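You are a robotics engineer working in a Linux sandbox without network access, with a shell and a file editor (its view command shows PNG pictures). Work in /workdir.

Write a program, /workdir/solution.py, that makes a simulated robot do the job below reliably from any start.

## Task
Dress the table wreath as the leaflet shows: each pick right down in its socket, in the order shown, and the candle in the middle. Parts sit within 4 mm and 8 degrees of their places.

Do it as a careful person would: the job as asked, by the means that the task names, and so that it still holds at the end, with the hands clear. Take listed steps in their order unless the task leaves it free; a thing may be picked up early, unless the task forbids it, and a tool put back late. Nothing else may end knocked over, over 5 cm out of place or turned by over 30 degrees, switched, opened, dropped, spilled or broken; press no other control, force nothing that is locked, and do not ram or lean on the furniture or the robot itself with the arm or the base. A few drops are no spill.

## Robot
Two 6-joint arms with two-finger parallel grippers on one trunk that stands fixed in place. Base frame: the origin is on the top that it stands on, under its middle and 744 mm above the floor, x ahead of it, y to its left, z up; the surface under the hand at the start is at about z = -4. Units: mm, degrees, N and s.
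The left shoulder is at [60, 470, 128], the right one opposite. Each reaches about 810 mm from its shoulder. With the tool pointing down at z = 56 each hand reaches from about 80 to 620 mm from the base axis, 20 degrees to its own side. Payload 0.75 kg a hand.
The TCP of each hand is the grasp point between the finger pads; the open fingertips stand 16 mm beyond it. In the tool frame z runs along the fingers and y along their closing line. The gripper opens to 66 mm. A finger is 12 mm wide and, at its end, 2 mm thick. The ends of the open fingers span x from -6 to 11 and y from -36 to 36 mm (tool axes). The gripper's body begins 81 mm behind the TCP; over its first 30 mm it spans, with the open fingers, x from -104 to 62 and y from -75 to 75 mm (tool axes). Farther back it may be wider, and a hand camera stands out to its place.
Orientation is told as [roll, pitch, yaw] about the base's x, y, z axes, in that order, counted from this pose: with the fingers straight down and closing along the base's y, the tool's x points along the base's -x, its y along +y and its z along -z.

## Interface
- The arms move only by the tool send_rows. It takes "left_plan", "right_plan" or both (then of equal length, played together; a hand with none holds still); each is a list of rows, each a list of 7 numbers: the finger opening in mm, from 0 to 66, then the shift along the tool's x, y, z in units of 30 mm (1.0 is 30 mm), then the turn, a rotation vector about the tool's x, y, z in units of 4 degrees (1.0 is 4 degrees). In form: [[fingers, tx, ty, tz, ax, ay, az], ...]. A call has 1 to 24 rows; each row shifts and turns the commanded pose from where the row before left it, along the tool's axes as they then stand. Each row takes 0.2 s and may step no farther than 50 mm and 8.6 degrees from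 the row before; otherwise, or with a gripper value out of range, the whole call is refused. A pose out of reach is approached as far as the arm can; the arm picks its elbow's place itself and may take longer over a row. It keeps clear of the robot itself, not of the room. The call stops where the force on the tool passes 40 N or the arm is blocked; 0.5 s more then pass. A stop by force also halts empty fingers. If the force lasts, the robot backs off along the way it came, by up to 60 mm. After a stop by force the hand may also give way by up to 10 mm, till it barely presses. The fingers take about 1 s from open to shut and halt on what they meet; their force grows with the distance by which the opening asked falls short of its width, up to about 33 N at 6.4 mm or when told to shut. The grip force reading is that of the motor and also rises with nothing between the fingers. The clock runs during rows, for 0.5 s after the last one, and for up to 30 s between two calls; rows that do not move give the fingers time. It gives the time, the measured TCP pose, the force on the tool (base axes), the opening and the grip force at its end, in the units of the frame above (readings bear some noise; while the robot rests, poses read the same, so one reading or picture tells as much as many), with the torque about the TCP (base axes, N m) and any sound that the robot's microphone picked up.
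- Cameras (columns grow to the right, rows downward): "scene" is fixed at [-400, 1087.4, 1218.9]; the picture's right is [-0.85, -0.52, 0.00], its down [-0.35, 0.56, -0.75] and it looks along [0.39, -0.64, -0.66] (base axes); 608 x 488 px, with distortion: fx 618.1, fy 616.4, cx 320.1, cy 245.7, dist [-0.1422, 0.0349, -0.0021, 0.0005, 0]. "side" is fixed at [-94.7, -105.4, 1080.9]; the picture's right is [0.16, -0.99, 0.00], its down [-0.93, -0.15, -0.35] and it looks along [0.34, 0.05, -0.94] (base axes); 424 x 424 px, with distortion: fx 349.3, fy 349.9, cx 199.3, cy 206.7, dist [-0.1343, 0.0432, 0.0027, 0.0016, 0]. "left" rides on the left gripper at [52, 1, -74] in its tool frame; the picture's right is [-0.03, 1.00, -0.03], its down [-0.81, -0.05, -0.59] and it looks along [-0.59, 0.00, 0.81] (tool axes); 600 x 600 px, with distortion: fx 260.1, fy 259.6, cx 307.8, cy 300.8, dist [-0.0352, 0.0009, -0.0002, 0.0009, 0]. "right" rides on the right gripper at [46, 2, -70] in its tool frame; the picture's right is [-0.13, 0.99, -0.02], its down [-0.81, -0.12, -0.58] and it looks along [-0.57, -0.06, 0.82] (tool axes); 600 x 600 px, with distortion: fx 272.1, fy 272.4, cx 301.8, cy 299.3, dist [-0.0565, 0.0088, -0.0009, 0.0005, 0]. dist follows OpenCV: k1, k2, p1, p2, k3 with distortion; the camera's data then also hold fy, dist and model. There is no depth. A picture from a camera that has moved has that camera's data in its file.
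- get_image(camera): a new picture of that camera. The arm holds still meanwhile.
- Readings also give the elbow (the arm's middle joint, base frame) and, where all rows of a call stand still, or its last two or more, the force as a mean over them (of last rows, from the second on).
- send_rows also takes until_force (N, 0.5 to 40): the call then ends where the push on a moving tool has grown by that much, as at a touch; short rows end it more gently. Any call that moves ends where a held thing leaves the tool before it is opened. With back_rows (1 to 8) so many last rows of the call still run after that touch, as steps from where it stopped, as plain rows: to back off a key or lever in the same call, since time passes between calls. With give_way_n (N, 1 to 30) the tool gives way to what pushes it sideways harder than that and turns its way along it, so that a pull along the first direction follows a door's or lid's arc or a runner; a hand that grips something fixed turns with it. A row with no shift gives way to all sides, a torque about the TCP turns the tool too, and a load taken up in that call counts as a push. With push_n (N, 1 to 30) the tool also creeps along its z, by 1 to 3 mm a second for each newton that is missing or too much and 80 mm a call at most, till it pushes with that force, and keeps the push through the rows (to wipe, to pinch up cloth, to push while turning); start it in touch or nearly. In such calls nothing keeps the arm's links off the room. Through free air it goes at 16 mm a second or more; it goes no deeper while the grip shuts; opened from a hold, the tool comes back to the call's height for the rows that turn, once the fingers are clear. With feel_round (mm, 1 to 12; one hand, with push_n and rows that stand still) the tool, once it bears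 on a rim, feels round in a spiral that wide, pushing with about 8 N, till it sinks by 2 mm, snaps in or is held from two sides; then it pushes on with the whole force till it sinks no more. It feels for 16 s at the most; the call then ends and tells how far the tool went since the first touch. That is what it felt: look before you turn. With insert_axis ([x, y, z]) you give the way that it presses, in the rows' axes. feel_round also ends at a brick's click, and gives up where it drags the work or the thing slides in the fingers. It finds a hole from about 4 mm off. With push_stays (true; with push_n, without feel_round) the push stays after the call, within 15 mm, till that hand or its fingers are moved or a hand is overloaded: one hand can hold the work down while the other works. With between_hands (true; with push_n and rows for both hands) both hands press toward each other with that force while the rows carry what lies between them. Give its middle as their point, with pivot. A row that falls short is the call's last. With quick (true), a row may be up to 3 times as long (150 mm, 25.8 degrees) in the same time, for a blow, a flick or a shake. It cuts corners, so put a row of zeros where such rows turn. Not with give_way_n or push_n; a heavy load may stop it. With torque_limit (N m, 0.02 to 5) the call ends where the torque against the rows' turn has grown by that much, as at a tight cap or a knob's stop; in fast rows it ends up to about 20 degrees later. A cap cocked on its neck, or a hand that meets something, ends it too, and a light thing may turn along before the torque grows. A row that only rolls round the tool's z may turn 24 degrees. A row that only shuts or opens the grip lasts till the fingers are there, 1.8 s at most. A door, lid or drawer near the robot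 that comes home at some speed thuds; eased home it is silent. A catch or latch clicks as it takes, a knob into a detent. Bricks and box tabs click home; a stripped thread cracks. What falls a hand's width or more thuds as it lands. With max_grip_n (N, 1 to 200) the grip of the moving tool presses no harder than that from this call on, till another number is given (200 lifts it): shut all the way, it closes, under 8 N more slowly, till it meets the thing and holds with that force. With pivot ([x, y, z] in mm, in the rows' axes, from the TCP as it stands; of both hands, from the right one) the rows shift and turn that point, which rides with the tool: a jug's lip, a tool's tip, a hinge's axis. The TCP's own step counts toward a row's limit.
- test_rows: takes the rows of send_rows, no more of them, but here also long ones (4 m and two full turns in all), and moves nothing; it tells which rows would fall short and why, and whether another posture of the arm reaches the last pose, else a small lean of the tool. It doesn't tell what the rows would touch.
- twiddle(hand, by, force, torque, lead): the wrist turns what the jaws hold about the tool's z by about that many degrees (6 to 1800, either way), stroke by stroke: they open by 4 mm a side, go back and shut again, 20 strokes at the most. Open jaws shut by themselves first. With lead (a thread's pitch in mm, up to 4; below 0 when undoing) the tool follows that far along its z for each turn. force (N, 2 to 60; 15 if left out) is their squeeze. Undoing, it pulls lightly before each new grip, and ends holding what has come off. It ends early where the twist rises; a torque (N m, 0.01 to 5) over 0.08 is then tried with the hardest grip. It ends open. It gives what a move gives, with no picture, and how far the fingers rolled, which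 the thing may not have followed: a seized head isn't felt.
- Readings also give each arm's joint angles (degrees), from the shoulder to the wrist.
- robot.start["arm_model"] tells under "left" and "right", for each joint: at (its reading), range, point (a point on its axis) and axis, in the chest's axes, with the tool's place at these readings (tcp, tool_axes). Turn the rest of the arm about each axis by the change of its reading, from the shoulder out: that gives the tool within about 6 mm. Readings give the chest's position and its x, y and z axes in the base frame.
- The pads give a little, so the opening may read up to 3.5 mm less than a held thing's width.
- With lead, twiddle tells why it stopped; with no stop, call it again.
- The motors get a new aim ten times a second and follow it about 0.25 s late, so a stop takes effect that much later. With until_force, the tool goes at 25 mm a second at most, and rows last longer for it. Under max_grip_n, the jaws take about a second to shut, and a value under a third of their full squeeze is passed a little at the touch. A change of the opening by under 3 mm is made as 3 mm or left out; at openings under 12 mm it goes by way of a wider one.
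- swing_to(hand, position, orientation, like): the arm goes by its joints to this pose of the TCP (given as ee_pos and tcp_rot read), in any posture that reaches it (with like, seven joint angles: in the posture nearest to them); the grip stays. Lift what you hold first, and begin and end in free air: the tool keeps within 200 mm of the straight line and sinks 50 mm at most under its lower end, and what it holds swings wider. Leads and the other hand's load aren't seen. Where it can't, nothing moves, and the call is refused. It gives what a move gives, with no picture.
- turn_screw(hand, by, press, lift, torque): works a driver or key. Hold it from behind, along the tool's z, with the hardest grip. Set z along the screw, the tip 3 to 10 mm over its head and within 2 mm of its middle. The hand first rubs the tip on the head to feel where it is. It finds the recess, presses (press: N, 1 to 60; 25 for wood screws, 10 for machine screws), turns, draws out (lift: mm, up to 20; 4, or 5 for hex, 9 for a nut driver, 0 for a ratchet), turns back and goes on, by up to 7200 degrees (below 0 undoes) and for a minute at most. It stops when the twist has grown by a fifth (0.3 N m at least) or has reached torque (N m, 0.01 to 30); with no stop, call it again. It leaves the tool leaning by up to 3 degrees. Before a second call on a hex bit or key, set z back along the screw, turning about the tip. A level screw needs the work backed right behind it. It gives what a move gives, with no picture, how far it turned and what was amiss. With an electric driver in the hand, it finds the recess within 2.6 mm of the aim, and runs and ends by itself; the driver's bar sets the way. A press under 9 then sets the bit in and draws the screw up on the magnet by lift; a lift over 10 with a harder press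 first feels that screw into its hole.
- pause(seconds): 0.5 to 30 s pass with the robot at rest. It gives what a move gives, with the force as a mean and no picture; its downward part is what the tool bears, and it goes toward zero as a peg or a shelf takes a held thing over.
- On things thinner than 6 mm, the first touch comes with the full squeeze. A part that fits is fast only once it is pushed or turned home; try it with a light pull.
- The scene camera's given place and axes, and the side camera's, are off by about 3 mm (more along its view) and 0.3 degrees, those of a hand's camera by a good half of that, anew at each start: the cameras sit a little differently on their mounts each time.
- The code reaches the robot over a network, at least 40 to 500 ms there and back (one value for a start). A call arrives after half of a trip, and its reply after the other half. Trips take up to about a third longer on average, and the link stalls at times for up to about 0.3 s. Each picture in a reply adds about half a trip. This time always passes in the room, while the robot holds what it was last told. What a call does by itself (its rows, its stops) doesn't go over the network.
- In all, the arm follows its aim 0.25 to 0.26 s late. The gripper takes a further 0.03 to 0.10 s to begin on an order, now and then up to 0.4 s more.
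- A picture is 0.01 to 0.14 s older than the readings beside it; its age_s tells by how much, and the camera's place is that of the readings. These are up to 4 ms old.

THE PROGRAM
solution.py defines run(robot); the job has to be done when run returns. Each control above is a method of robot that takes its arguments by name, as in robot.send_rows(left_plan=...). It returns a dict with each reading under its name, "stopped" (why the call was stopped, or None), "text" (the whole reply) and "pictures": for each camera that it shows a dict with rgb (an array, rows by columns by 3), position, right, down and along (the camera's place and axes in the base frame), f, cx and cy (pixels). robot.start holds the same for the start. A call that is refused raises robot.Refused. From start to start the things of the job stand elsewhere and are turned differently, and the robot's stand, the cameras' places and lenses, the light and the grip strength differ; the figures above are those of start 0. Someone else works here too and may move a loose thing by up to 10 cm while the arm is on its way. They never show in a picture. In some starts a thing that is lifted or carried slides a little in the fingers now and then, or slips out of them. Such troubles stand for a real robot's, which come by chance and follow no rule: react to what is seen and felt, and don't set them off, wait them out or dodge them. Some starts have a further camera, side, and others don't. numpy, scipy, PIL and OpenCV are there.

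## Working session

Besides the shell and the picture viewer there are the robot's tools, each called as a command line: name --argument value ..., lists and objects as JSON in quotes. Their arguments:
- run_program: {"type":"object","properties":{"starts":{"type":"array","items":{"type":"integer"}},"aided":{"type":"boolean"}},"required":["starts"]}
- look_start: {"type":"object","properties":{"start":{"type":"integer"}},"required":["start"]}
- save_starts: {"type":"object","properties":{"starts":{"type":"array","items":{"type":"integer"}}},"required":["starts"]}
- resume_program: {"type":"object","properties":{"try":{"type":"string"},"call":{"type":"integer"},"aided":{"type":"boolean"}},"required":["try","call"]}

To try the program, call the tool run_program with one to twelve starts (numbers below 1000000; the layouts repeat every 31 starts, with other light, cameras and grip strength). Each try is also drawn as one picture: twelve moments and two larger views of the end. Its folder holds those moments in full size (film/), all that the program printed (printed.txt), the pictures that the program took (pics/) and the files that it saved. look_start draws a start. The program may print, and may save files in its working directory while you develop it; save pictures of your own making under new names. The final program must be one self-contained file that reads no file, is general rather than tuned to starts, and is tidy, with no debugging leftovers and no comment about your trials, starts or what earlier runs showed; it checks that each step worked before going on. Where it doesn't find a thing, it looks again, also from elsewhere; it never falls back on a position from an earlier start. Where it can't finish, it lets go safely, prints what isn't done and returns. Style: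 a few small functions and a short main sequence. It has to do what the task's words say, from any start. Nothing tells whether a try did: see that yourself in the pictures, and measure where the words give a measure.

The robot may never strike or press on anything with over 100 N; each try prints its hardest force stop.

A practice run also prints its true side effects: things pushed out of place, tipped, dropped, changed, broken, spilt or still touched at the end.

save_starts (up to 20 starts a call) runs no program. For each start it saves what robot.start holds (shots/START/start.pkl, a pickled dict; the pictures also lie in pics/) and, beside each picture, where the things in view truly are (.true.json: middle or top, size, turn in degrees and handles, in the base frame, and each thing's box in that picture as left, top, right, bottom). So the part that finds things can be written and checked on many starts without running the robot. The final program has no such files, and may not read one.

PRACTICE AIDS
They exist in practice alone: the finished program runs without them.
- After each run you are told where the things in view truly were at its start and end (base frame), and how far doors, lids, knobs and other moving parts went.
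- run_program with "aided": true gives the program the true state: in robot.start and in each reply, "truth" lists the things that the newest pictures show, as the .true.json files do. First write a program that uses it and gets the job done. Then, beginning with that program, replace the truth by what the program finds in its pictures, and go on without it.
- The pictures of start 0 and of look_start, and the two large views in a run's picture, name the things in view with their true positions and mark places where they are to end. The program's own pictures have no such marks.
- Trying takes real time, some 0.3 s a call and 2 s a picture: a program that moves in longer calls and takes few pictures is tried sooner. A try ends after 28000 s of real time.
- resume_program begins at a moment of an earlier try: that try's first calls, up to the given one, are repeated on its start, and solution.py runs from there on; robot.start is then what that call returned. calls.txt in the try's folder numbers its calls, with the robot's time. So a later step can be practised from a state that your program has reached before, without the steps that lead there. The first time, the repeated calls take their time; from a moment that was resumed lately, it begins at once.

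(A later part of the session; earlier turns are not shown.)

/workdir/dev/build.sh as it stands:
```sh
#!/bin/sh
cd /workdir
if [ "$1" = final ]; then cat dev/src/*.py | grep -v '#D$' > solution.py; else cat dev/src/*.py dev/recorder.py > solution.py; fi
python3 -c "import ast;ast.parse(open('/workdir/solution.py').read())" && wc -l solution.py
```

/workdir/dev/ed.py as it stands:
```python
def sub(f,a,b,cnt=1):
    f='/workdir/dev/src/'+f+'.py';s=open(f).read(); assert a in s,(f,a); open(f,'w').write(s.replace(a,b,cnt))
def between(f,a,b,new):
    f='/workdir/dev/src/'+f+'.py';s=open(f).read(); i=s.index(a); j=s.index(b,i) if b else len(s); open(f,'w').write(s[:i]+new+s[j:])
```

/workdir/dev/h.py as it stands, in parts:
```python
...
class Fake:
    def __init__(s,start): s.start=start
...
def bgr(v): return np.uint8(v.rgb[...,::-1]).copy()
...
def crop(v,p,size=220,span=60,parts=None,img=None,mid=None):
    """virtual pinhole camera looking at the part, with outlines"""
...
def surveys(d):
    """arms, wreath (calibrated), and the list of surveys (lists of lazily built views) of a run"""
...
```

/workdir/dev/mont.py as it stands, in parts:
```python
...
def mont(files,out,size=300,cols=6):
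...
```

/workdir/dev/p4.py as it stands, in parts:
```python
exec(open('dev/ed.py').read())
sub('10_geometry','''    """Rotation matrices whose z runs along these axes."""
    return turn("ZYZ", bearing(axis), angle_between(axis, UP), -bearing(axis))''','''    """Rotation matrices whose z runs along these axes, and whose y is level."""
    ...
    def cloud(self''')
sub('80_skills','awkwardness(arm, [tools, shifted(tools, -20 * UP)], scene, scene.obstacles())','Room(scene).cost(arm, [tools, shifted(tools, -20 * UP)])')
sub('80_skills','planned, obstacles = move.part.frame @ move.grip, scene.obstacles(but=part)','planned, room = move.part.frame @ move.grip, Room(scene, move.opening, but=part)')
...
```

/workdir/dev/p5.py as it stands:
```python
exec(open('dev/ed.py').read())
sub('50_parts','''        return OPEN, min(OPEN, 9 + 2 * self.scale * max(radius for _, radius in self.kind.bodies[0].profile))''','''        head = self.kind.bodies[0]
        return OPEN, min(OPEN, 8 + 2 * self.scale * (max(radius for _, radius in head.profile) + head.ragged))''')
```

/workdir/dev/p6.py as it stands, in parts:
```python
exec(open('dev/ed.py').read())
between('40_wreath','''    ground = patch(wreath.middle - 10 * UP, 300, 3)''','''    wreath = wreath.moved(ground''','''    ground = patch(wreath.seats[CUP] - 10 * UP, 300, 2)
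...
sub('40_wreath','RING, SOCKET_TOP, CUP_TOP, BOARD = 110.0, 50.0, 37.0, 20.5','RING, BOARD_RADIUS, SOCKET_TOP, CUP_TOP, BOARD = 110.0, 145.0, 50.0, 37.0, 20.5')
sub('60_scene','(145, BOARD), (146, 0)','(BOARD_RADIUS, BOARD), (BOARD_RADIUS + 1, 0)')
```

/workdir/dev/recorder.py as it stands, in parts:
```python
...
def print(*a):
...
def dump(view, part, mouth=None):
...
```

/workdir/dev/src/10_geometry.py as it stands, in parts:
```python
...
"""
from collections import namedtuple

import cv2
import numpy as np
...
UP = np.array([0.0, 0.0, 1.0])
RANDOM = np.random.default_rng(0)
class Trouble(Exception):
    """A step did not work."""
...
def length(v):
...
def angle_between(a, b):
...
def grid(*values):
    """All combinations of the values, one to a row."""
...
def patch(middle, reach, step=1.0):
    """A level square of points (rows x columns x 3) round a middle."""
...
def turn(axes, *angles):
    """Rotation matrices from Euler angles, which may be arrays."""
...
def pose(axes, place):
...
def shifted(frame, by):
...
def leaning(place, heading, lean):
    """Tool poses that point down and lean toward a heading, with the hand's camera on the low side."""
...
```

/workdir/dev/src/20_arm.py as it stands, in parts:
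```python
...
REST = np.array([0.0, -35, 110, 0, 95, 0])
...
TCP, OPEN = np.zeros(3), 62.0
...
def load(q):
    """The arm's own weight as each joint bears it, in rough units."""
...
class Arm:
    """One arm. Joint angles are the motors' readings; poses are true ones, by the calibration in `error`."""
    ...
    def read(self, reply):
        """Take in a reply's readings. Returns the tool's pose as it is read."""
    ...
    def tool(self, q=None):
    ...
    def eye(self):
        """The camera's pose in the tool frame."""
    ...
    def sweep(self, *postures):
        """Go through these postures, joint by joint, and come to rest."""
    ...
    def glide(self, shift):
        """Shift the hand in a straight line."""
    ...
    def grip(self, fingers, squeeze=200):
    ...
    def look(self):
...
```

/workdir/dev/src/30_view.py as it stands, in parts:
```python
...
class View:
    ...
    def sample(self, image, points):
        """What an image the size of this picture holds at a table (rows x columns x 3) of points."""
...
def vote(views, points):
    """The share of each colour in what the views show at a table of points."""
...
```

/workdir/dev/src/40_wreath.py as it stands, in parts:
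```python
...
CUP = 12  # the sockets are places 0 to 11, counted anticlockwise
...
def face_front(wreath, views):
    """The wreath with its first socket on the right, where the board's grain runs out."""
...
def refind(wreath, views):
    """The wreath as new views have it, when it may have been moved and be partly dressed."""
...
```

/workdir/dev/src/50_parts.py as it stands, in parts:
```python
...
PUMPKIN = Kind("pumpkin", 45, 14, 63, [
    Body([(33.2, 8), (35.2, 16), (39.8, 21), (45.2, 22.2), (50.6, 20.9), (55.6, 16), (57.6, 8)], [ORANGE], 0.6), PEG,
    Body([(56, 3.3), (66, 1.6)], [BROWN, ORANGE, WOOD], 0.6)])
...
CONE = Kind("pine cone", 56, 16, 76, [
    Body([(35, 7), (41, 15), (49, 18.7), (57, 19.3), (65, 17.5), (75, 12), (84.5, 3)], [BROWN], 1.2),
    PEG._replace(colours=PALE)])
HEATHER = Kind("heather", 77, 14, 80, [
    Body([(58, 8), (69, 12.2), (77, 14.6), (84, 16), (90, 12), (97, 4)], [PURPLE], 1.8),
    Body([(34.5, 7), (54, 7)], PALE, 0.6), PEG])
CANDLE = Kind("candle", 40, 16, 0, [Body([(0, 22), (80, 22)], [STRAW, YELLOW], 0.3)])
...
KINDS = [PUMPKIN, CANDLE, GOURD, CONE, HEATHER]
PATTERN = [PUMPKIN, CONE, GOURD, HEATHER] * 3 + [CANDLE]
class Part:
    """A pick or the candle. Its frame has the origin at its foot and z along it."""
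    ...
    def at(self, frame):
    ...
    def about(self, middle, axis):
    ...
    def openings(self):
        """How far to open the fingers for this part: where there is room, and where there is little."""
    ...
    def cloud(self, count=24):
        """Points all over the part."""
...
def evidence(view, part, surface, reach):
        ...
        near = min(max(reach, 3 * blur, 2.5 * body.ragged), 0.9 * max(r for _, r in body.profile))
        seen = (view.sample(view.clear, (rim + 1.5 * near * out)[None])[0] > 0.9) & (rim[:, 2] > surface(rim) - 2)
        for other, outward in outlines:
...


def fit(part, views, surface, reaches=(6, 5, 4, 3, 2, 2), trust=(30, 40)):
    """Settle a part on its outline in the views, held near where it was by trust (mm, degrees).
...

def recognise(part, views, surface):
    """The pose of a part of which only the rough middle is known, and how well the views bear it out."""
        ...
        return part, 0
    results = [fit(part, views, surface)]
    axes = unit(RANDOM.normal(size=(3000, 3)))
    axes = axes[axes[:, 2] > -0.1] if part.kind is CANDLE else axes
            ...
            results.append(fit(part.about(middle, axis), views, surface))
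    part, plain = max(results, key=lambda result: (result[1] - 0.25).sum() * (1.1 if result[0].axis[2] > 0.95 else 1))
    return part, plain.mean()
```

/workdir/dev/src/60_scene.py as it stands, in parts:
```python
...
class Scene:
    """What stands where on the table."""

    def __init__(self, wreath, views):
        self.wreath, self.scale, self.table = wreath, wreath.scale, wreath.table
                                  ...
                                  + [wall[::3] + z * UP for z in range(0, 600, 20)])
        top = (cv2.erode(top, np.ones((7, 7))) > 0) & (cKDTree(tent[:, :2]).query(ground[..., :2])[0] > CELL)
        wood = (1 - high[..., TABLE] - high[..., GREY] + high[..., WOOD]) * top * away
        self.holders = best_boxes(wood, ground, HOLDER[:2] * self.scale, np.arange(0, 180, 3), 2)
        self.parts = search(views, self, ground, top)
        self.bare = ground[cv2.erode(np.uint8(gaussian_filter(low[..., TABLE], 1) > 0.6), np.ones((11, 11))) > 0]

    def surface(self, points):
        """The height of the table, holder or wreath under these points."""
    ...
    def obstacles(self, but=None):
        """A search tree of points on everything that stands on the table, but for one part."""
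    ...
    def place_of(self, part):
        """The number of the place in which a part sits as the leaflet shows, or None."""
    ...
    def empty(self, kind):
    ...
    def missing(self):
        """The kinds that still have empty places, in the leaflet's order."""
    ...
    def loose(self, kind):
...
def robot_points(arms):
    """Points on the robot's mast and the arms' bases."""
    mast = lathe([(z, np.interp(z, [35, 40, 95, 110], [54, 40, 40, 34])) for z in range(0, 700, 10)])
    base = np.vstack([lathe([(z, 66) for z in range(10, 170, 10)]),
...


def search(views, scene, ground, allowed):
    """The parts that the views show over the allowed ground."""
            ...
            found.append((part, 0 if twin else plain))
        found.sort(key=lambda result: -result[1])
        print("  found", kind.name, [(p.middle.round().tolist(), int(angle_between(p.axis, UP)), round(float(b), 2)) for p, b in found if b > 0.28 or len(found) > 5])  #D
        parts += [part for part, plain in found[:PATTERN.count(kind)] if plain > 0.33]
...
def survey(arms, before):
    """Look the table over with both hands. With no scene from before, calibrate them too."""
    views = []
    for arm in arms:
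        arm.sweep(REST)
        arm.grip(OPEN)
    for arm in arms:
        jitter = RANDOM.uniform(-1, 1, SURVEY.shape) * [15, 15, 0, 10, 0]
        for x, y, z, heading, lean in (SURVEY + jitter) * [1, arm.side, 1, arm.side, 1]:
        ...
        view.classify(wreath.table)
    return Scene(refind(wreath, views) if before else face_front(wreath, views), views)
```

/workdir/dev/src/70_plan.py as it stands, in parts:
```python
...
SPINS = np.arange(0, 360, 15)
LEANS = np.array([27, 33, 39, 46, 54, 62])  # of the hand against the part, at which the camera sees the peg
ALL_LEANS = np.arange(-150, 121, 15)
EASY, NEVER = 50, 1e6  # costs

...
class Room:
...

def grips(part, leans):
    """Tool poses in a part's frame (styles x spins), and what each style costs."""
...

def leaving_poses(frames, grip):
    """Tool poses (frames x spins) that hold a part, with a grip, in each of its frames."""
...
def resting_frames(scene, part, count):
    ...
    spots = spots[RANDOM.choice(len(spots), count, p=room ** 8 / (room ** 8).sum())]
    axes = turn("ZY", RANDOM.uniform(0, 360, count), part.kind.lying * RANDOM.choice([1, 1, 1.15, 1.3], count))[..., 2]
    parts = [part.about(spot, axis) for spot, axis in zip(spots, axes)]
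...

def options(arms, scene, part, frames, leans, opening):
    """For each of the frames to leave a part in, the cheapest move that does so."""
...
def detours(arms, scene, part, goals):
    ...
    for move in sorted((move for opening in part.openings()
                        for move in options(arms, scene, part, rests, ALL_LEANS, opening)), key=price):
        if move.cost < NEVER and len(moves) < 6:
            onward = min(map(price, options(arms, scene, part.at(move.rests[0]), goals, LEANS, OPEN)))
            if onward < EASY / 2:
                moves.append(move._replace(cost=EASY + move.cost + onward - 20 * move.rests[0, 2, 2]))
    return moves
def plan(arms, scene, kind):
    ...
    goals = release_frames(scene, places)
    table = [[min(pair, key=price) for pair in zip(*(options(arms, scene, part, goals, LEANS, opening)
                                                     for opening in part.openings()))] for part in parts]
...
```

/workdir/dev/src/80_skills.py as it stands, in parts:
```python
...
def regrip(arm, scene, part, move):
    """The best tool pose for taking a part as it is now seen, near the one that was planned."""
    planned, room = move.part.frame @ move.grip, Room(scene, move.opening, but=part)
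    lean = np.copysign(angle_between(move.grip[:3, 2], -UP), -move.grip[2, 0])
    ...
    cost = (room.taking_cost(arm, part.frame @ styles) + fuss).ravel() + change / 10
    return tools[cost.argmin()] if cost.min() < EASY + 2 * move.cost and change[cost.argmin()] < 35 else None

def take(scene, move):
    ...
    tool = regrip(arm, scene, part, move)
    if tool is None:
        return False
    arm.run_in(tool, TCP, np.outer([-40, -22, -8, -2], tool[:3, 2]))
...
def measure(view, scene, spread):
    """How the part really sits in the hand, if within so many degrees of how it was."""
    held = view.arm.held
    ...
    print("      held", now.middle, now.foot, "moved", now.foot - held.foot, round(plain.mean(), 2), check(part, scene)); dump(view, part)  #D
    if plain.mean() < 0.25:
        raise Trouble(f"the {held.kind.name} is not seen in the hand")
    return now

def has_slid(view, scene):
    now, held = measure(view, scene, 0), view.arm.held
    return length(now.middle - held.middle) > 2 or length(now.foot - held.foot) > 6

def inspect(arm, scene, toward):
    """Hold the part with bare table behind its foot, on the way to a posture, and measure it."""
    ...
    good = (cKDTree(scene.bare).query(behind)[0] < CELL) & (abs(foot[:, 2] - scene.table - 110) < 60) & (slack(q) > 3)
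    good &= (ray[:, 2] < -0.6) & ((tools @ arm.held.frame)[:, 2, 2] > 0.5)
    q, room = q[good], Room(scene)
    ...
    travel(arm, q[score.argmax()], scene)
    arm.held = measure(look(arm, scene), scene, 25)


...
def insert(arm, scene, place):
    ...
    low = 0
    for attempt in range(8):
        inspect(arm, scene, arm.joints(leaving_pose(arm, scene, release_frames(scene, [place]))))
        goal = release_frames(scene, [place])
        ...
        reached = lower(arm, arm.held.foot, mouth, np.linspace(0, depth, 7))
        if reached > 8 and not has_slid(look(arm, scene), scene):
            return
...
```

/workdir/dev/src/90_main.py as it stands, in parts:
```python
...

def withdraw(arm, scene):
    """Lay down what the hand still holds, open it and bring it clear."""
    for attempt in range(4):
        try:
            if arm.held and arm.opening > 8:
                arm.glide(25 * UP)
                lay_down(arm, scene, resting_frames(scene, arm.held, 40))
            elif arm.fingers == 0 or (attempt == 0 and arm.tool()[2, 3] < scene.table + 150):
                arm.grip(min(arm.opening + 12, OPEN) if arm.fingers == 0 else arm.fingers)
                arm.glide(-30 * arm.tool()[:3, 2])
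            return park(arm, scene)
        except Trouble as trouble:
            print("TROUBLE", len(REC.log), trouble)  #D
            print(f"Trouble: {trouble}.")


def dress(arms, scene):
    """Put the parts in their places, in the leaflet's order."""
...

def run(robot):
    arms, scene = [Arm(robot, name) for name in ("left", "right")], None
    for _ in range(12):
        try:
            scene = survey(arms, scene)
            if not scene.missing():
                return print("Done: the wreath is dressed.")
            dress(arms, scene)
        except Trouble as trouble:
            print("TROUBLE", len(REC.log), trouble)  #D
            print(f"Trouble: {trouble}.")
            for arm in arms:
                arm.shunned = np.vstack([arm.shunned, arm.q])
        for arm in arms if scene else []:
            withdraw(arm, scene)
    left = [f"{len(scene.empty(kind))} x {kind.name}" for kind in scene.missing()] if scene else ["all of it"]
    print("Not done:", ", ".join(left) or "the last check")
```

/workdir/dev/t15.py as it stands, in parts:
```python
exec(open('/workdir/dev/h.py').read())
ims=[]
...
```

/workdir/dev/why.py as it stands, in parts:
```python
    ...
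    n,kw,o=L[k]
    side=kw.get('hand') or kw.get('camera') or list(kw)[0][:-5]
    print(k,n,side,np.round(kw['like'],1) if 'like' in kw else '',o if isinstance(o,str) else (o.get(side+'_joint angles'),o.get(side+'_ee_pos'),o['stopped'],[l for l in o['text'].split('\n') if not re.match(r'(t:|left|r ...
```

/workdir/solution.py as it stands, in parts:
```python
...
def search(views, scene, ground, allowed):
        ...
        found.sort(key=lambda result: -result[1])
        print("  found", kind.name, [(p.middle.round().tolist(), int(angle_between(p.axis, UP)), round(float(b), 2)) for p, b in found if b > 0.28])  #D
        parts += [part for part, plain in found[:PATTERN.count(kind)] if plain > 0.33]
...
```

```bash
cd /workdir; f(){ grep -v "step \|^Trouble\|costs\|found" runs/018_start$1/out.txt | cut -c1-190 | grep -B$3 -A$4 "TROUBLE $2 "; echo; }; f 38 468 7 2; f 38 824 9 7; f 36 527 5 2; f 3 915 4 2; f 12 1950 6 2; f 12 1194 6 0; f 51 1655 3 0; python3 dev/why.py 018_start51 1655 1658 | cut -c1-330
```

```text
      held [-0.2  0.4  6.7] [23.6  0.1 44.7] moved [-0.2  0.5  1.6] 0.62 truth [-5.3 -0.9  1.5] tilt 4 mine 4 pic81
      follow [2 3] [-0.4  0.4  0. ] -0.51 [0.  0.1]
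      held [-0.2  0.3  6.7] [23.6  0.2 44.7] moved [0.  0.1 0. ] 0.52 truth [-2.9 -0.1  1.9] tilt 2 mine 0 pic82
      RETRY 1.7 view [0.61, -0.02, -0.8] pic83
      held [-0.4  0.4  6.6] [24.8  0.4 43.6] moved [ 1.3  0.3 -1.1] 0.6 truth [-4.6 -0.3  0.8] tilt 6 mine 8 pic84
      follow [1 2 3] [ 0.4 -0.7  0. ] 0.55 [0.1 0.1 0.3]
      held [-0.5  0.   6.3] [25.5  1.6 42.8] moved [ 0.6  1.3 -0.8] 0.25 truth [-0.4 -4.6  3.9] tilt 4 mine 2 pic85
TROUBLE 468 the gourd is not seen in the hand
    left [ 3.5 -2.5 -0.5] [-0.2 -0.9  0.5] 0.75 truth [-3.8 -1.6 -1. ] tilt 66 mine 62
MOVE gourd right -> 2 lean 33 cost 3 call 559

      held [1.1 0.7 0.5] [39.1  0.8 65.2] moved [ 0.1 -0.2 -0.1] 0.62 truth [-1.3  0.   1.1] tilt 2 mine 0 pic145
    left [ 0.2  1.2 -1.3] [0. 0. 1.] 0.68 truth [-1.5  1.8  0.8] tilt 3 mine 1
MOVE heather right -> 3 lean 33 cost 1 call 796
    close [-3.1 -2.3  0.1] [-0.1 -0.   1. ] 0.69 truth [-2.7 -0.2  2.5] tilt 3 mine 4
    at [-0.5 -0.  -0.6] 0.67
    gripped 33.354538605065514
      held [ 0.9  0.3 -0.8] [39.2  1.3 63.7] moved [-3.   0.7  2.2] 0.7 truth [-2.9 -1.2  0.7] tilt 21 mine 20 pic150
      follow [3] [0.2 1.  0. ] 0.0 [0.]
      held [ 0.5 -0.1 -1.2] [40.1 -0.4 62.5] moved [ 0.9 -1.7 -1.2] 0.23 truth [-1.3 -3.6  2.5] tilt 6 mine 2 pic151
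TROUBLE 824 the heather is not seen in the hand
TROUBLE 825 the heather sits badly in the hand
TROUBLE 826 the heather sits badly in the hand
TROUBLE 827 the heather sits badly in the hand
TROUBLE 828 the heather sits badly in the hand
MOVE heather right -> 7 lean 33 cost 3 call 904
    close [-0.2 -0.1  0.5] [-0.  0.  1.] 0.66 truth [-1.5  0.   0.2] tilt 4 mine 2
    at [ 0.1 -0.7 -0.3] 0.68

MOVE pine cone right -> None lean 105 cost 66 call 495
    close [-0.1  0.3  0.7] [-0.6  0.8  0.3] 0.78 truth [-2.6  0.9  0.1] tilt 72 mine 71
    at [-1.3  0.   0.7] 0.73
    gripped 38.10503147559968
    left [-0.4 -0.1  0.5] [-0.4 -0.9  0.2] 0.14 truth [-7.3  8.3 -5.8] tilt 73 mine 76
TROUBLE 527 the pine cone did not stay where it was put
MOVE pumpkin right -> 4 lean 33 cost 2 call 606
    close [-0.2 -0.2  0.9] [0. 0. 1.] 0.76 truth [-0.2 -0.1 -0.6] tilt 0 mine 2

MOVE heather left -> None lean 105 cost 73 call 899
    close [ 0.5  1.  -1.1] [ 0.7 -0.7 -0.2] 0.65 truth [ 0.8 -1.1 -1.3] tilt 99 mine 100
    at [0.2 0.3 0.1] 0.59
    gripped 34.15826808037526
TROUBLE 915 stopped in row 9 (left hand): the held thing left the tool; the commanded pose is now the measured one
TROUBLE 916 the heather has left the hand
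TROUBLE 995 there is no way to take a heather to its place

    at [-1.   0.3  2.1] 0.83
    gripped 41.05619787965587
      held [-1.3 -0.   1. ] [29.2  0.3 38.7] moved [0.4 0.1 0.6] 0.76 truth [-0.5  3.4  0.8] tilt 28 mine 26 pic407
      follow [8] [ 6.  -4.6  0. ] 0.0 [0.]
      held [-1.3 -0.   0.7] [29.6  0.3 38.2] moved [ 0.3 -0.  -0.6] 0.55 truth [-1.9  2.8  0.1] tilt 1 mine 1 pic408
      RETRY 3.8 view [0.59, -0.36, -0.72] pic409
TROUBLE 1950 the pumpkin sits badly in the hand
    left [ 2.1  0.1 -3.1] [-0.4 -0.8  0.5] 0.77 truth [3.2 0.1 1.5] tilt 64 mine 61
MOVE pumpkin left -> 8 lean 62 cost 11 call 2040

MOVE pine cone right -> 1 lean 33 cost 4 call 1167
    close [ 0.3 -0.4 -3.3] [0.1 0.1 1. ] 0.67 truth [-0.7  2.3  0.5] tilt 2 mine 8
    at [ 0.1  0.  -0.4] 0.62
    gripped 37.07105903354932
      held [-0.9  0.4  2. ] [24.2  5.9 56.8] moved [-7.6  4.6  5.1] 0.76 truth [-3.9 -0.2  2.2] tilt 5 mine 6 pic240
TROUBLE 1193 the wreath is not where it was
TROUBLE 1194 the pine cone sits badly in the hand

    at [-0.8  0.4  2.1] 0.75
    gripped 41.206282508453356
      route 90 4.3 20
TROUBLE 1655 the arm fell short

1652 send_rows max_g  (None, None, None, [])
1653 send_rows max_g  (None, None, None, [])
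1654 send_rows max_g  (None, None, None, [])
1655 send_rows max_g  (None, None, None, [])
1656 send_rows max_g  (None, None, None, [])
1657 send_rows max_g  (None, None, None, [])
```

```bash
cd /workdir; sed -i "s/list(kw)\[0\]\[:-5\]/[k for k in kw if 'plan' in k][0][:-5]/" dev/why.py; python3 dev/why.py 018_start51 1655 1658 1661 1665 | cut -c1-300; python3 dev/why.py 018_start3 915 | cut -c1-300; python3 - <<'E'
import pickle
L=pickle.load(open('/workdir/runs/018_start3/log.pkl','rb'))
for k in range(910,917): print(k,L[k][0],[L[k][2].get('left_'+x) for x in ('opening','finger_force','contact_force')])
E
python3 dev/d.py 018_start38 84 85 150 151 span=60 up=35 size=300
```

```text
1652 send_rows right  ([88.4, -9.0, 0.0, 136.4, -24.3, 50.1, -97.0], [130.3, -204.8, 62.6], None, [])
1653 send_rows right  ([115.7, -29.4, 0.0, 94.7, -29.6, 62.3, -42.4], [-3.0, -138.3, 442.4], None, [])
1654 send_rows right  ([123.8, -5.3, 0.0, 78.7, -36.2, 62.5, -12.0], [-102.3, -39.3, 407.2], None, [])
1655 send_rows right  ([123.8, -5.3, 0.0, 78.7, -36.2, 62.5, -12.0], [-102.4, -39.3, 407.2], None, [])
1656 send_rows right  ([123.8, -5.3, 0.0, 78.7, -36.2, 62.5, -12.0], [-102.4, -39.3, 407.2], None, [])
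1657 send_rows right  ([123.8, -5.3, 0.0, 78.7, -36.2, 62.5, -12.0], [-102.4, -39.3, 407.2], None, [])
1658 send_rows right  ([123.8, -5.3, 0.0, 78.7, -36.2, 62.5, -12.0], [-102.4, -39.3, 407.2], None, [])
1659 send_rows left  ([0.1, -35.0, 0.0, 110.1, 0.0, 95.0, 0.0], [261.2, 469.8, 288.4], None, [])
1660 swing_to left [  0.  -34.9   0.  109.6  -0.   95.1   0. ] ([0.1, -35.0, 0.0, 110.1, 0.0, 95.0, 0.0], [261.2, 469.8, 288.4], None, [])
1662 send_rows right  ([3.5, -35.2, 0.0, 110.7, -1.0, 94.6, 3.4], [260.7, -461.2, 286.0], None, [])
1663 swing_to right [  0.  -35.9   0.  110.2   0.   95.3   0.6] ([0.3, -35.2, 0.0, 110.7, -0.1, 95.3, 0.7], [257.9, -469.3, 285.9], None, [])
1664 send_rows right  ([0.1, -35.2, 0.0, 110.7, 0.0, 95.4, 0.5], [258.0, -469.7, 285.7], None, ['heard: thud, thud'])
912 swing_to left [43.9 28.5  0.  89.  -0.2 57.6 -5.8] ([44.0, 28.4, 0.0, 88.8, -0.3, 57.7, -5.6], [405.5, 137.6, 27.4], None, [])
913 send_rows left  ([44.0, 28.6, 0.0, 89.2, -0.3, 57.6, -5.6], [404.0, 138.8, 23.8], None, [])
914 send_rows left  ([44.0, 24.9, 0.0, 85.0, -0.3, 65.7, -5.8], [405.0, 138.8, 73.3], 'stopped in row 9 (left hand): the held thing left the tool; the commanded pose is now the measured one', ['stopped in row 9 (left hand): the held thing left the tool; the commanded pose is now the measured one'])
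910 swing_to [42.3, 0.0, [-0.2, -1.8, 4.6]]
911 get_image [None, None, None]
912 swing_to [42.3, 0.1, [0.2, -2.5, 6.0]]
913 send_rows [33.4, 12.3, [-2.0, 1.9, 3.9]]
914 send_rows [10.3, 0.0, [0.5, -0.7, 0.9]]
915 send_rows [0.0, 12.2, [-0.3, -0.7, -4.8]]
916 send_rows [12.0, 0.1, [1.1, -1.2, -3.9]]
```

View /workdir/dev/a.png

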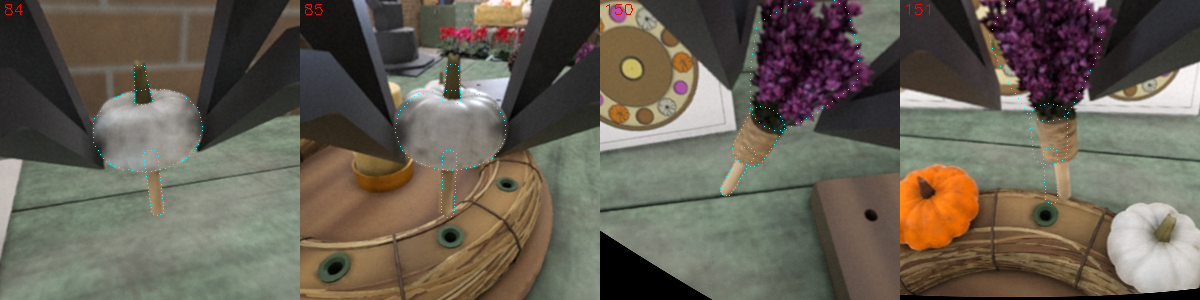

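```bash
cd /workdir; python3 - <<'E'
exec(open('/workdir/dev/h.py').read())
L=pickle.load(open('runs/018_start51/log.pkl','rb'))
for k in (1654,1655,1661): print([l[-260:] for l in L[k][2]['text'].split('\n') if 'reach' in l])
arms,W,S,view=surveys('018_start3')
ims=[bgr(view(i)) for i in (186,187,188)]
vs=[view(i) for i in range(189,211)];sc=Scene(W,vs);pickle.dump(sc,open('dev/sc3.pkl','wb'))
p=sc.loose(HEATHER)[0];print(p.middle,p.axis)
vs.sort(key=lambda v:length(v.eye-p.middle)+1000*(v.sample(v.clear,patch(p.middle,40,20)).min()<0.9))
ims+=[crop(v,p,400,110) for v in vs[:3]]
mont(ims,'dev/a.png',400,3)
E
```

```text
["right hand out of reach, approached as far as the arm can: row 9 (row 9: the arm would meet the robot's body; short by 28.0 mm and 2.0 degrees)"]
["right hand out of reach, approached as far as the arm can: row 1 (row 1: the arm would meet the robot's body; short by 6.0 mm and 1.0 degrees)"]
[]
  found pumpkin [([290.0, -126.0, 62.0], 1, 0.83), ([422.0, 5.0, 62.0], 2, 0.78), ([243.0, 56.0, 62.0], 2, 0.76)]
  found candle [([318.0, -23.0, 57.0], 0, 0.78)]
  found gourd [([347.0, 81.0, 63.0], 0, 0.71), ([394.0, -99.0, 63.0], 1, 0.66), ([214.0, -49.0, 63.0], 0, 0.66)]
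  found pine cone [([346.0, -125.0, 74.0], 5, 0.76), ([395.0, 54.0, 73.0], 3, 0.73), ([215.0, 5.0, 74.0], 4, 0.72)]
  found heather [([363.0, 136.0, 17.0], 79, 0.66), ([291.0, 79.0, 93.0], 2, 0.63), ([424.0, -52.0, 93.0], 2, 0.62)]
[363.22 136.09  17.19] [ 0.74 -0.65  0.18]
```

View /workdir/dev/a.png

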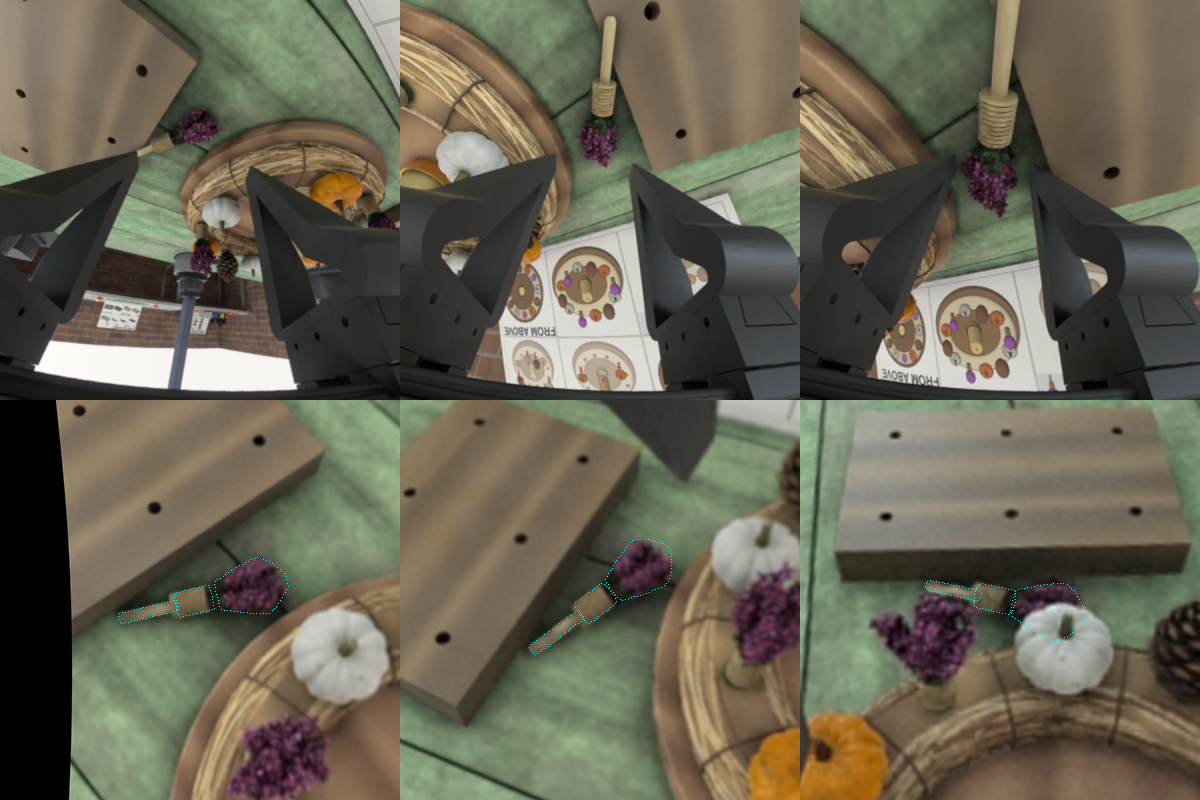

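```bash
cd /workdir; cat > dev/t17.py <<'E'
exec(open('/workdir/dev/h.py').read())
arms,W,S,view=surveys('018_start3')
sc=pickle.load(open('dev/sc3.pkl','rb'))
for p in sc.parts: p.kind=[k for k in KINDS if k.name==p.kind.name][0]
p0=sc.loose(HEATHER)[0];tree=sc.obstacles(but=p0);room=Room(sc,but=p0)
def test(p):
    out=[]
    arm=arms[int(p.middle[1]<0)]
    for name,h,op,leans,skews in (('wide',p.kind.middle,OPEN,ALL_LEANS,[0]),('narrow',p.kind.middle,p.openings()[1],ALL_LEANS,[0]),('skew',p.kind.middle,p.openings()[1],ALL_LEANS,[-25,25]),('skew2',p.kind.middle,p.openings()[1],ALL_LEANS,[-50,50]),('wrap',43,24,[90,105,120,135,-90,-105,-120,-135],[0])):
        lean,back,skew=grid(leans,[1,6],skews).T[...,None]
        T=along_tool(leaning(h*p.scale*UP,SPINS,lean),-back[...,None])@pose(turn('z',skew),[0,0,0])
        room.balls=hand_balls(op);out.append(int((room.taking_cost(arm,p.frame@T)<200).sum()))
    return out
print(test(p0))
rng=np.random.default_rng(1)
for kind in (HEATHER,CONE,PUMPKIN):
  R=[]
  while len(R)<70:
    p=Part(kind,sc.scale,np.eye(4)).about(np.r_[rng.uniform([130,-330],[560,330]),0],turn('ZY',rng.uniform(0,360),kind.lying)[:,2])
    p=p.at(shifted(p.frame,(sc.table-p.cloud()[:,2].min()-1)*UP));c=p.cloud()
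    if (sc.surface(c)>c[:,2]+3).any() or tree.query(c)[0].min()<1 or (p.middle[0]>490 and abs(p.middle[1])<230): continue
    R.append(test(p))
  R=np.array(R)>0
  print(kind.name,'infeasible cumulative',(~np.logical_or.accumulate(R,1)).mean(0),'narrow+wrap',(~R[:,[0,1,4]].any(1)).mean())
E
python3 dev/t17.py
```

```text
[0, 0, 0, 14, 0]
heather infeasible cumulative [0.3  0.21 0.14 0.11 0.11] narrow+wrap 0.21428571428571427
pine cone infeasible cumulative [0.16 0.1  0.06 0.   0.  ] narrow+wrap 0.05714285714285714
pumpkin infeasible cumulative [0.16 0.16 0.09 0.07 0.07] narrow+wrap 0.11428571428571428
```

```bash
cd /workdir; cat > dev/p7.py <<'E'
exec(open('dev/ed.py').read())
sub('10_geometry','from collections import namedtuple\n','from collections import namedtuple\nfrom contextlib import suppress\n')
# ---- search
sub('60_scene','def __init__(self, wreath, views):','def __init__(self, wreath, views, last_seen=()):')
sub('60_scene','search(views, self, ground, top)','search(views, self, ground, top, last_seen)')
sub('60_scene','query(ground[..., :2])[0] > CELL)','query(ground[..., :2])[0] > 14)')
sub('60_scene','[35, 40, 95, 110], [54, 40, 40, 34]','[35, 40, 200, 300], [54, 40, 40, 70]')
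between('60_scene','def search(','''        found.sort(''','''def search(views, scene, ground, allowed, last_seen):
    """The parts that the views show: where they were last seen, or anywhere over the allowed ground."""
    places = ground + np.arange(12, 112, CELL)[:, None, None, None] * UP
    shares = np.array([vote(views, layer) for layer in places])
    heights, parts = places[..., 2] - scene.surface(ground), []
    for kind in KINDS:
        share = shares[..., kind.bodies[0].colours]
        share = share.sum(-1) ** 3 + share[..., -1] ** 3
        width = 2.4 if kind is CANDLE else 1.6
        score = gaussian_filter(share, width) - gaussian_filter(share, (width, 5, 5))
        score *= allowed & (heights > 8) & (heights < kind.middle * scene.scale + 15)
        guesses, found = [part.middle for part in last_seen if part.kind is kind], []
        if kind is CANDLE:
            guesses.append(scene.wreath.seats[CUP] + kind.middle * scene.scale * UP)
        while len(found) < 14 and sum(plain > 0.55 for _, plain in found) < PATTERN.count(kind):
            place = guesses.pop() if guesses else places[np.unravel_index(score.argmax(), score.shape)]
            part, plain = recognise(Part(kind, scene.scale, np.eye(4)).about(place, UP), views, scene.surface)
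            score[length((places - place) * [1, 1, 0.6]) < 32] = 0
            twin = any(length(part.middle - other.middle) < 28 and known > plain - 0.1 for other, known in found)
            found.append((part, 0 if twin else plain))
''')
sub('60_scene',' if b > 0.28 or len(found) > 5])',' if b > 0.28])')
sub('50_parts','''    results = [fit(part, views, surface)]
''','''    standing = part.at(pose(np.eye(3), np.r_[part.middle[:2], surface(part.middle)]))
    results = [fit(part, views, surface), fit(standing, views, surface)]
''')
# ---- plan
sub('70_plan','ALL_LEANS = np.arange(-150, 121, 15)\n','')
between('70_plan','def grips(','def leaving_poses','''def hold_point(part):
    return (62 if part.kind is CANDLE else part.kind.middle) * part.scale * UP


def placing_grips(part):
    """Tool poses in a part's frame (styles x spins) that let the camera see its foot, and what each costs."""
    lean, back = grid([27, 33, 39, 46, 54, 62], [1, 6]).T[..., None]
    return along_tool(leaning(hold_point(part), SPINS, lean), -back[..., None]), abs(lean - 34) / 8 + back / 3


def any_grips(part):
    """Batches of tool poses in a part's frame that come at it from above at random, and what each costs."""
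    heading, lean, spin, back = RANDOM.uniform(0, [360, 60, 360, 8], (300, 12, 4)).T
    grips = pose(part.frame[:3, :3].T @ turn("ZYZ", heading, 180 - lean, spin), hold_point(part))
    skew = abs(90 - angle_between(grips[..., :3, 1], UP))
    peg_in_way = (skew > (8 if part.kind is CANDLE else 50)) | (grips[..., 2, :3] @ [-0.55, 0, 0.83] > 0.92)
    return along_tool(grips, -back[..., None]), skew ** 2 / 100 + back / 2 + NEVER * peg_in_way


''')
sub('70_plan','''LEANS = np.array([27, 33, 39, 46, 54, 62])  # of the hand against the part, at which the camera sees the peg
''','')
sub('70_plan','RANDOM.choice([1, 1, 1.15, 1.3], count))[..., 2]','RANDOM.choice(TILTS, count))[..., 2]')
sub('70_plan','''    axes = turn("ZY", RANDOM.uniform(0, 360, count), part.kind.lying * RANDOM.choice(TILTS, count))[..., 2]
''','''    tilts = part.kind.lying * RANDOM.choice([0.7, 0.85, 1, 1, 1, 1.15, 1.3], count)
    axes = turn("ZY", RANDOM.uniform(0, 360, count), tilts)[..., 2]
''')
sub('70_plan','def options(arms, scene, part, frames, leans, opening)','def options(arms, scene, part, frames, grips, opening)')
sub('70_plan','grips(part, leans)','grips(part)')
sub('70_plan','rests, ALL_LEANS, opening','rests, any_grips, opening')
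sub('70_plan','goals, LEANS, OPEN','goals, placing_grips, OPEN')
sub('70_plan','goals, LEANS, opening','goals, placing_grips, opening')
sub('70_plan','''                moves.append(move._replace(cost=EASY + move.cost + onward - 20 * move.rests[0, 2, 2]))''','''                topple = abs(angle_between(move.rests[0, :3, 2], UP) - part.kind.lying)
                moves.append(move._replace(cost=EASY + move.cost + onward + topple / 2))''')
sub('70_plan','len(moves) < 6','len(moves) < 10')
# ---- skills
between('80_skills','''    planned, room = move.part.frame''','''    return tools[cost.argmin()] if''','''    planned = move.part.frame @ move.grip
    tools = leaving_poses(part.frame @ pose(turn("z", [-5, 0, 5]), [0, 0, 0]), move.grip).reshape(-1, 4, 4)
    change = np.degrees(Rotation.from_matrix(tools[:, :3, :3] @ planned[:3, :3].T).magnitude())
    cost = Room(scene, move.opening, but=part).taking_cost(arm, tools) + change / 10
''')
sub('80_skills','''    """How the part really sits in the hand, if within so many degrees of how it was."""''','''    """How the part really sits in the hand, if within so many degrees of how it was, and how plain that is."""''')
between('80_skills','''    if plain.mean() < 0.25:
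        raise Trouble(f"the {held.kind.name} is not seen''','def inspect','''    return now, plain.mean()


def has_slid(view, scene, doubt):
    now, plain = measure(view, scene, 0)
    return plain < doubt or length(now.middle - view.arm.held.middle) > 2 or length(now.foot - view.arm.held.foot) > 6


''')
sub('80_skills','''    arm.held = measure(look(arm, scene), scene, 25)
''','''    held, plain = measure(look(arm, scene), scene, 25)
    if plain < 0.25:
        raise Trouble(f"the {held.kind.name} is not seen in the hand")
    arm.held = held
''')
sub('80_skills','has_slid(view, scene):\n            continue','has_slid(view, scene, doubt):\n            continue')
sub('80_skills','has_slid(look(arm, scene), scene)','has_slid(look(arm, scene), scene, doubt)')
sub('80_skills','    for attempt in range(8):\n','    for attempt, doubt in enumerate(np.linspace(0.3, 0.1, 8)):\n')
sub('80_skills','good &= (ray[:, 2] < -0.6) &','good &= (foot[:, 0] > 110) & (ray[:, 2] < -0.6) &')
between('90_main','def withdraw(','def dress','''def withdraw(arm, scene):
    """Lay down what the hand still holds, open it and bring it clear."""
    if arm.held and arm.opening > 8:
        with suppress(Trouble):
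            arm.glide(25 * UP)
        lay_down(arm, scene, resting_frames(scene, arm.held, 40))
    elif arm.held or arm.tool()[2, 3] < scene.table + 120:
        arm.grip(arm.fingers or min(arm.opening + 12, OPEN))
        with suppress(Trouble):
            arm.glide(-30 * arm.tool()[:3, 2])
    park(arm, scene)


''')
between('90_main','def run(',None,'''def run(robot):
    arms, scene = [Arm(robot, name) for name in ("left", "right")], None
    undone = "the table could not be looked over"
    for rounds_left in range(16, 0, -1):
        try:
            for arm in arms:
                withdraw(arm, scene) if scene else arm.sweep(REST)
            scene = survey(arms, scene)
            undone = ", ".join(f"{len(scene.empty(kind))} x {kind.name}" for kind in scene.missing())
            if not undone or rounds_left < 4:
                break
            dress(arms, scene)
        except Trouble as trouble:
            print("TROUBLE", len(REC.log), trouble)  #D
            print(f"Trouble: {trouble}.")
            for arm in arms:
                arm.shunned = np.vstack([arm.shunned, arm.q])
    print(f"Not done: {undone}." if undone else "Done: the wreath is dressed.")
''')
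sub('60_scene','''    for arm in arms:
        arm.sweep(REST)
        arm.grip(OPEN)
    for arm in arms:
        jitter''','''    for arm in arms:
        arm.grip(OPEN)
        jitter''')
E
python3 dev/p7.py && dev/build.sh; cat > dev/t18.py <<'E'
exec(open('/workdir/dev/h.py').read())
arms,W,S,view=surveys('018_start3')
sc=pickle.load(open('dev/sc3.pkl','rb'))
for p in sc.parts: p.kind=[k for k in KINDS if k.name==p.kind.name][0]
for _ in range(3):
  t0=time.time();m=plan(arms,sc,HEATHER);print(m.cost,m.opening,m.grip[2,:3],m.rests[0,:3,2:].T.round(2).tolist(),time.time()-t0, regrip(m.arm,sc,m.part,m) is not None)
E
python3 dev/t18.py; (python3 dev/t16.py 018_start51:0,2 018_start12:0,1,3 018_start38:0,2 > dev/o1.txt 2>&1 & python3 dev/t16.py 018_start3:0 018_start32:0 018_start36:0 014_start20:0 014_start7:0 014_start1:0 014_start5:1 > dev/o2.txt 2>&1; wait; cat dev/o1.txt dev/o2.txt)
```

```text
1224 solution.py
  costs [[999.0]]
78.43053070090096 42.80972789625728 [-0.91  0.33  0.23] [[0.21, -0.9, 0.37], [304.44, 488.05, 2.54]] 7.2749786376953125 True
  costs [[999.0]]
79.17222238110881 62.0 [-0.81  0.57 -0.18] [[0.38, -0.84, 0.37], [366.1, 488.55, 2.54]] 7.506789922714233 True
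  costs [[999.0]]
80.20993406623428 42.80972789625728 [-0.87  0.5  -0.01] [[-0.91, -0.18, 0.37], [173.48, 178.54, 2.54]] 6.874624490737915 True
018_start51 0 t30 n13 placed 0
018_start51 99 t33 n12 placed 3 MISS candle [324. -26.  54.] 73
018_start12 0 t27 n13 placed 0 MISS gourd [ 244. -320.   36.] 0 FALSE gourd [ 246. -321.   47.] 178
018_start12 48 t31 n13 placed 3
018_start12 178 t39 n13 placed 11 MISS pine cone [ 444. -159.   65.] 2 FALSE pine cone [ 443. -161.   86.] 66
018_start38 0 t17 n13 placed 0
018_start38 152 t19 n13 placed 11
018_start3 0 t19 n13 placed 0
018_start32 0 t18 n13 placed 0
018_start36 0 t19 n13 placed 0
014_start20 0 t27 n13 placed 0 MISS pine cone [407. 288.  42.] 0 FALSE pine cone [406. 286.  56.] 164
014_start7 0 t27 n13 placed 0
014_start1 0 t16 n13 placed 0
014_start5 24 t29 n13 placed 0
```

```bash
cd /workdir; cat > dev/p8.py <<'E'
exec(open('dev/ed.py').read())
sub('50_parts','''def recognise(''','''def likelihood(part, surface):
    """A weight for a pose: upright is usual, and a part neither floats nor has its head sunk into anything."""
    cloud = part.cloud()
    heights, near_foot = cloud[:, 2] - surface(cloud), length(cloud - part.foot) < 32 * part.scale
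    return 0.6 if heights.min() > 6 or heights[~near_foot].min() < -7 else 1.25 if part.axis[2] > 0.95 else 1


def recognise(''')
sub('50_parts','(1.1 if result[0].axis[2] > 0.95 else 1))','likelihood(result[0], surface))')
sub('50_parts','''    heights, near_foot = cloud[:, 2] - surface(cloud), length(cloud - part.foot) < 32 * part.scale
    return 0.6 if heights.min() > 6 or heights[~near_foot].min() < -7 else 1.25 if part.axis[2] > 0.95 else 1''','''    if (cloud[:, 2] - scene.surface(cloud)).min() > 6 or cloud[:, 2].min() < scene.table - 10:
        return 0.6
    return 1.25 if part.axis[2] > 0.95 else 1''')
sub('50_parts','nor has its head sunk into anything','nor reaches into the table')
for f in ('50_parts','60_scene','80_skills'):
    p=f'dev/src/{f}.py';s=open(p).read()
    import re
    if f=='50_parts':
        s=s.replace('> surface(rim)','> scene.surface(rim)').replace(', surface(part.middle)',', scene.surface(part.middle)')
        s=re.sub(r', surface([,)])',r', scene\1',s)
    else: s=re.sub(r', scene\.surface([,)])',r', scene\1',s)
    open(p,'w').write(s)
sub('80_skills','    if tool is None:\n','    if tool is None or scene.place_of(part) is not None:\n')
sub('60_scene','''    return Scene(refind(wreath, views) if before else face_front(wreath, views), views)''','''    return Scene(refind(wreath, views), views, before.parts) if before else Scene(face_front(wreath, views), views)''')
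E
python3 dev/p8.py && dev/build.sh; grep -n "surface" dev/src/*.py | cut -c1-150; (python3 dev/t16.py 018_start12:0,3 014_start20:0 018_start3:0,4 > dev/o1.txt 2>&1 & python3 dev/t16.py 018_start32:0 018_start36:0,1 018_start12:6,8 > dev/o2.txt 2>&1; wait; cat dev/o1.txt dev/o2.txt)
```

```text
1232 solution.py
dev/src/50_parts.py:83:        seen = (view.sample(view.clear, (rim + 1.5 * near * out)[None])[0] > 0.9) & (rim[:, 2] > scene.surface(rim) - 2)
dev/src/50_parts.py:133:    if (cloud[:, 2] - scene.surface(cloud)).min() > 6 or cloud[:, 2].min() < scene.table - 10:
dev/src/50_parts.py:144:    standing = part.at(pose(np.eye(3), np.r_[part.middle[:2], scene.surface(part.middle)]))
dev/src/60_scene.py:54:    def surface(self, points):
dev/src/60_scene.py:66:        ground[:, 2] = self.surface(ground)
dev/src/60_scene.py:111:    heights, parts = places[..., 2] - scene.surface(ground), []
018_start12 0 t28 n13 placed 0
018_start12 178 t40 n13 placed 11 MISS pine cone [ 444. -159.   65.] 2 FALSE pine cone [ 445. -160.   84.] 158
014_start20 0 t30 n13 placed 0 MISS pine cone [407. 288.  42.] 0 FALSE pine cone [406. 286.  56.] 172
018_start3 0 t18 n13 placed 0
018_start3 189 t18 n13 placed 12
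018_start32 0 t18 n13 placed 0
018_start36 0 t18 n13 placed 0
018_start36 95 t18 n13 placed 9
018_start12 270 t30 n13 placed 10
018_start12 354 t27 n13 placed 12 MISS pine cone [457.  45.  65.] 2 FALSE pine cone [457.  45.  81.] 167
```

```bash
cd /workdir; cat > dev/p9.py <<'E'
exec(open('dev/ed.py').read())
sub('50_parts','    return 1.25 if part.axis[2] > 0.95 else 1\n','    return np.interp(angle_between(part.axis, UP), [15, 30, 120, 150], [1.35, 1, 1, 0.7])\n')
sub('50_parts','        return 0.6\n','        return 0.5\n')
E
python3 dev/p9.py && dev/build.sh;  (python3 dev/t16.py 018_start12:3 014_start20:0 > dev/o1.txt 2>&1 & python3 dev/t16.py 018_start32:0 018_start12:8 > dev/o2.txt 2>&1; wait; cat dev/o1.txt dev/o2.txt); grep -h RETRY runs/018*/out.txt | awk '{printf "%s ",$2}'
```

```text
1232 solution.py
018_start12 178 t40 n13 placed 11
014_start20 0 t26 n13 placed 0
018_start32 0 t17 n13 placed 0
018_start12 354 t27 n13 placed 13
3.9 3.8 0.7 2.5 1.5 2.0 -0.7 2.6 2.1 1.5 3.1 3.3 6.7 1.6 5.7 5.1 4.5 2.4 2.7 2.1 1.6 1.7 0.9 2.3 3.0 3.8 4.0 1.6 3.2 1.1 3.4 2.5 0.2 2.7 
```

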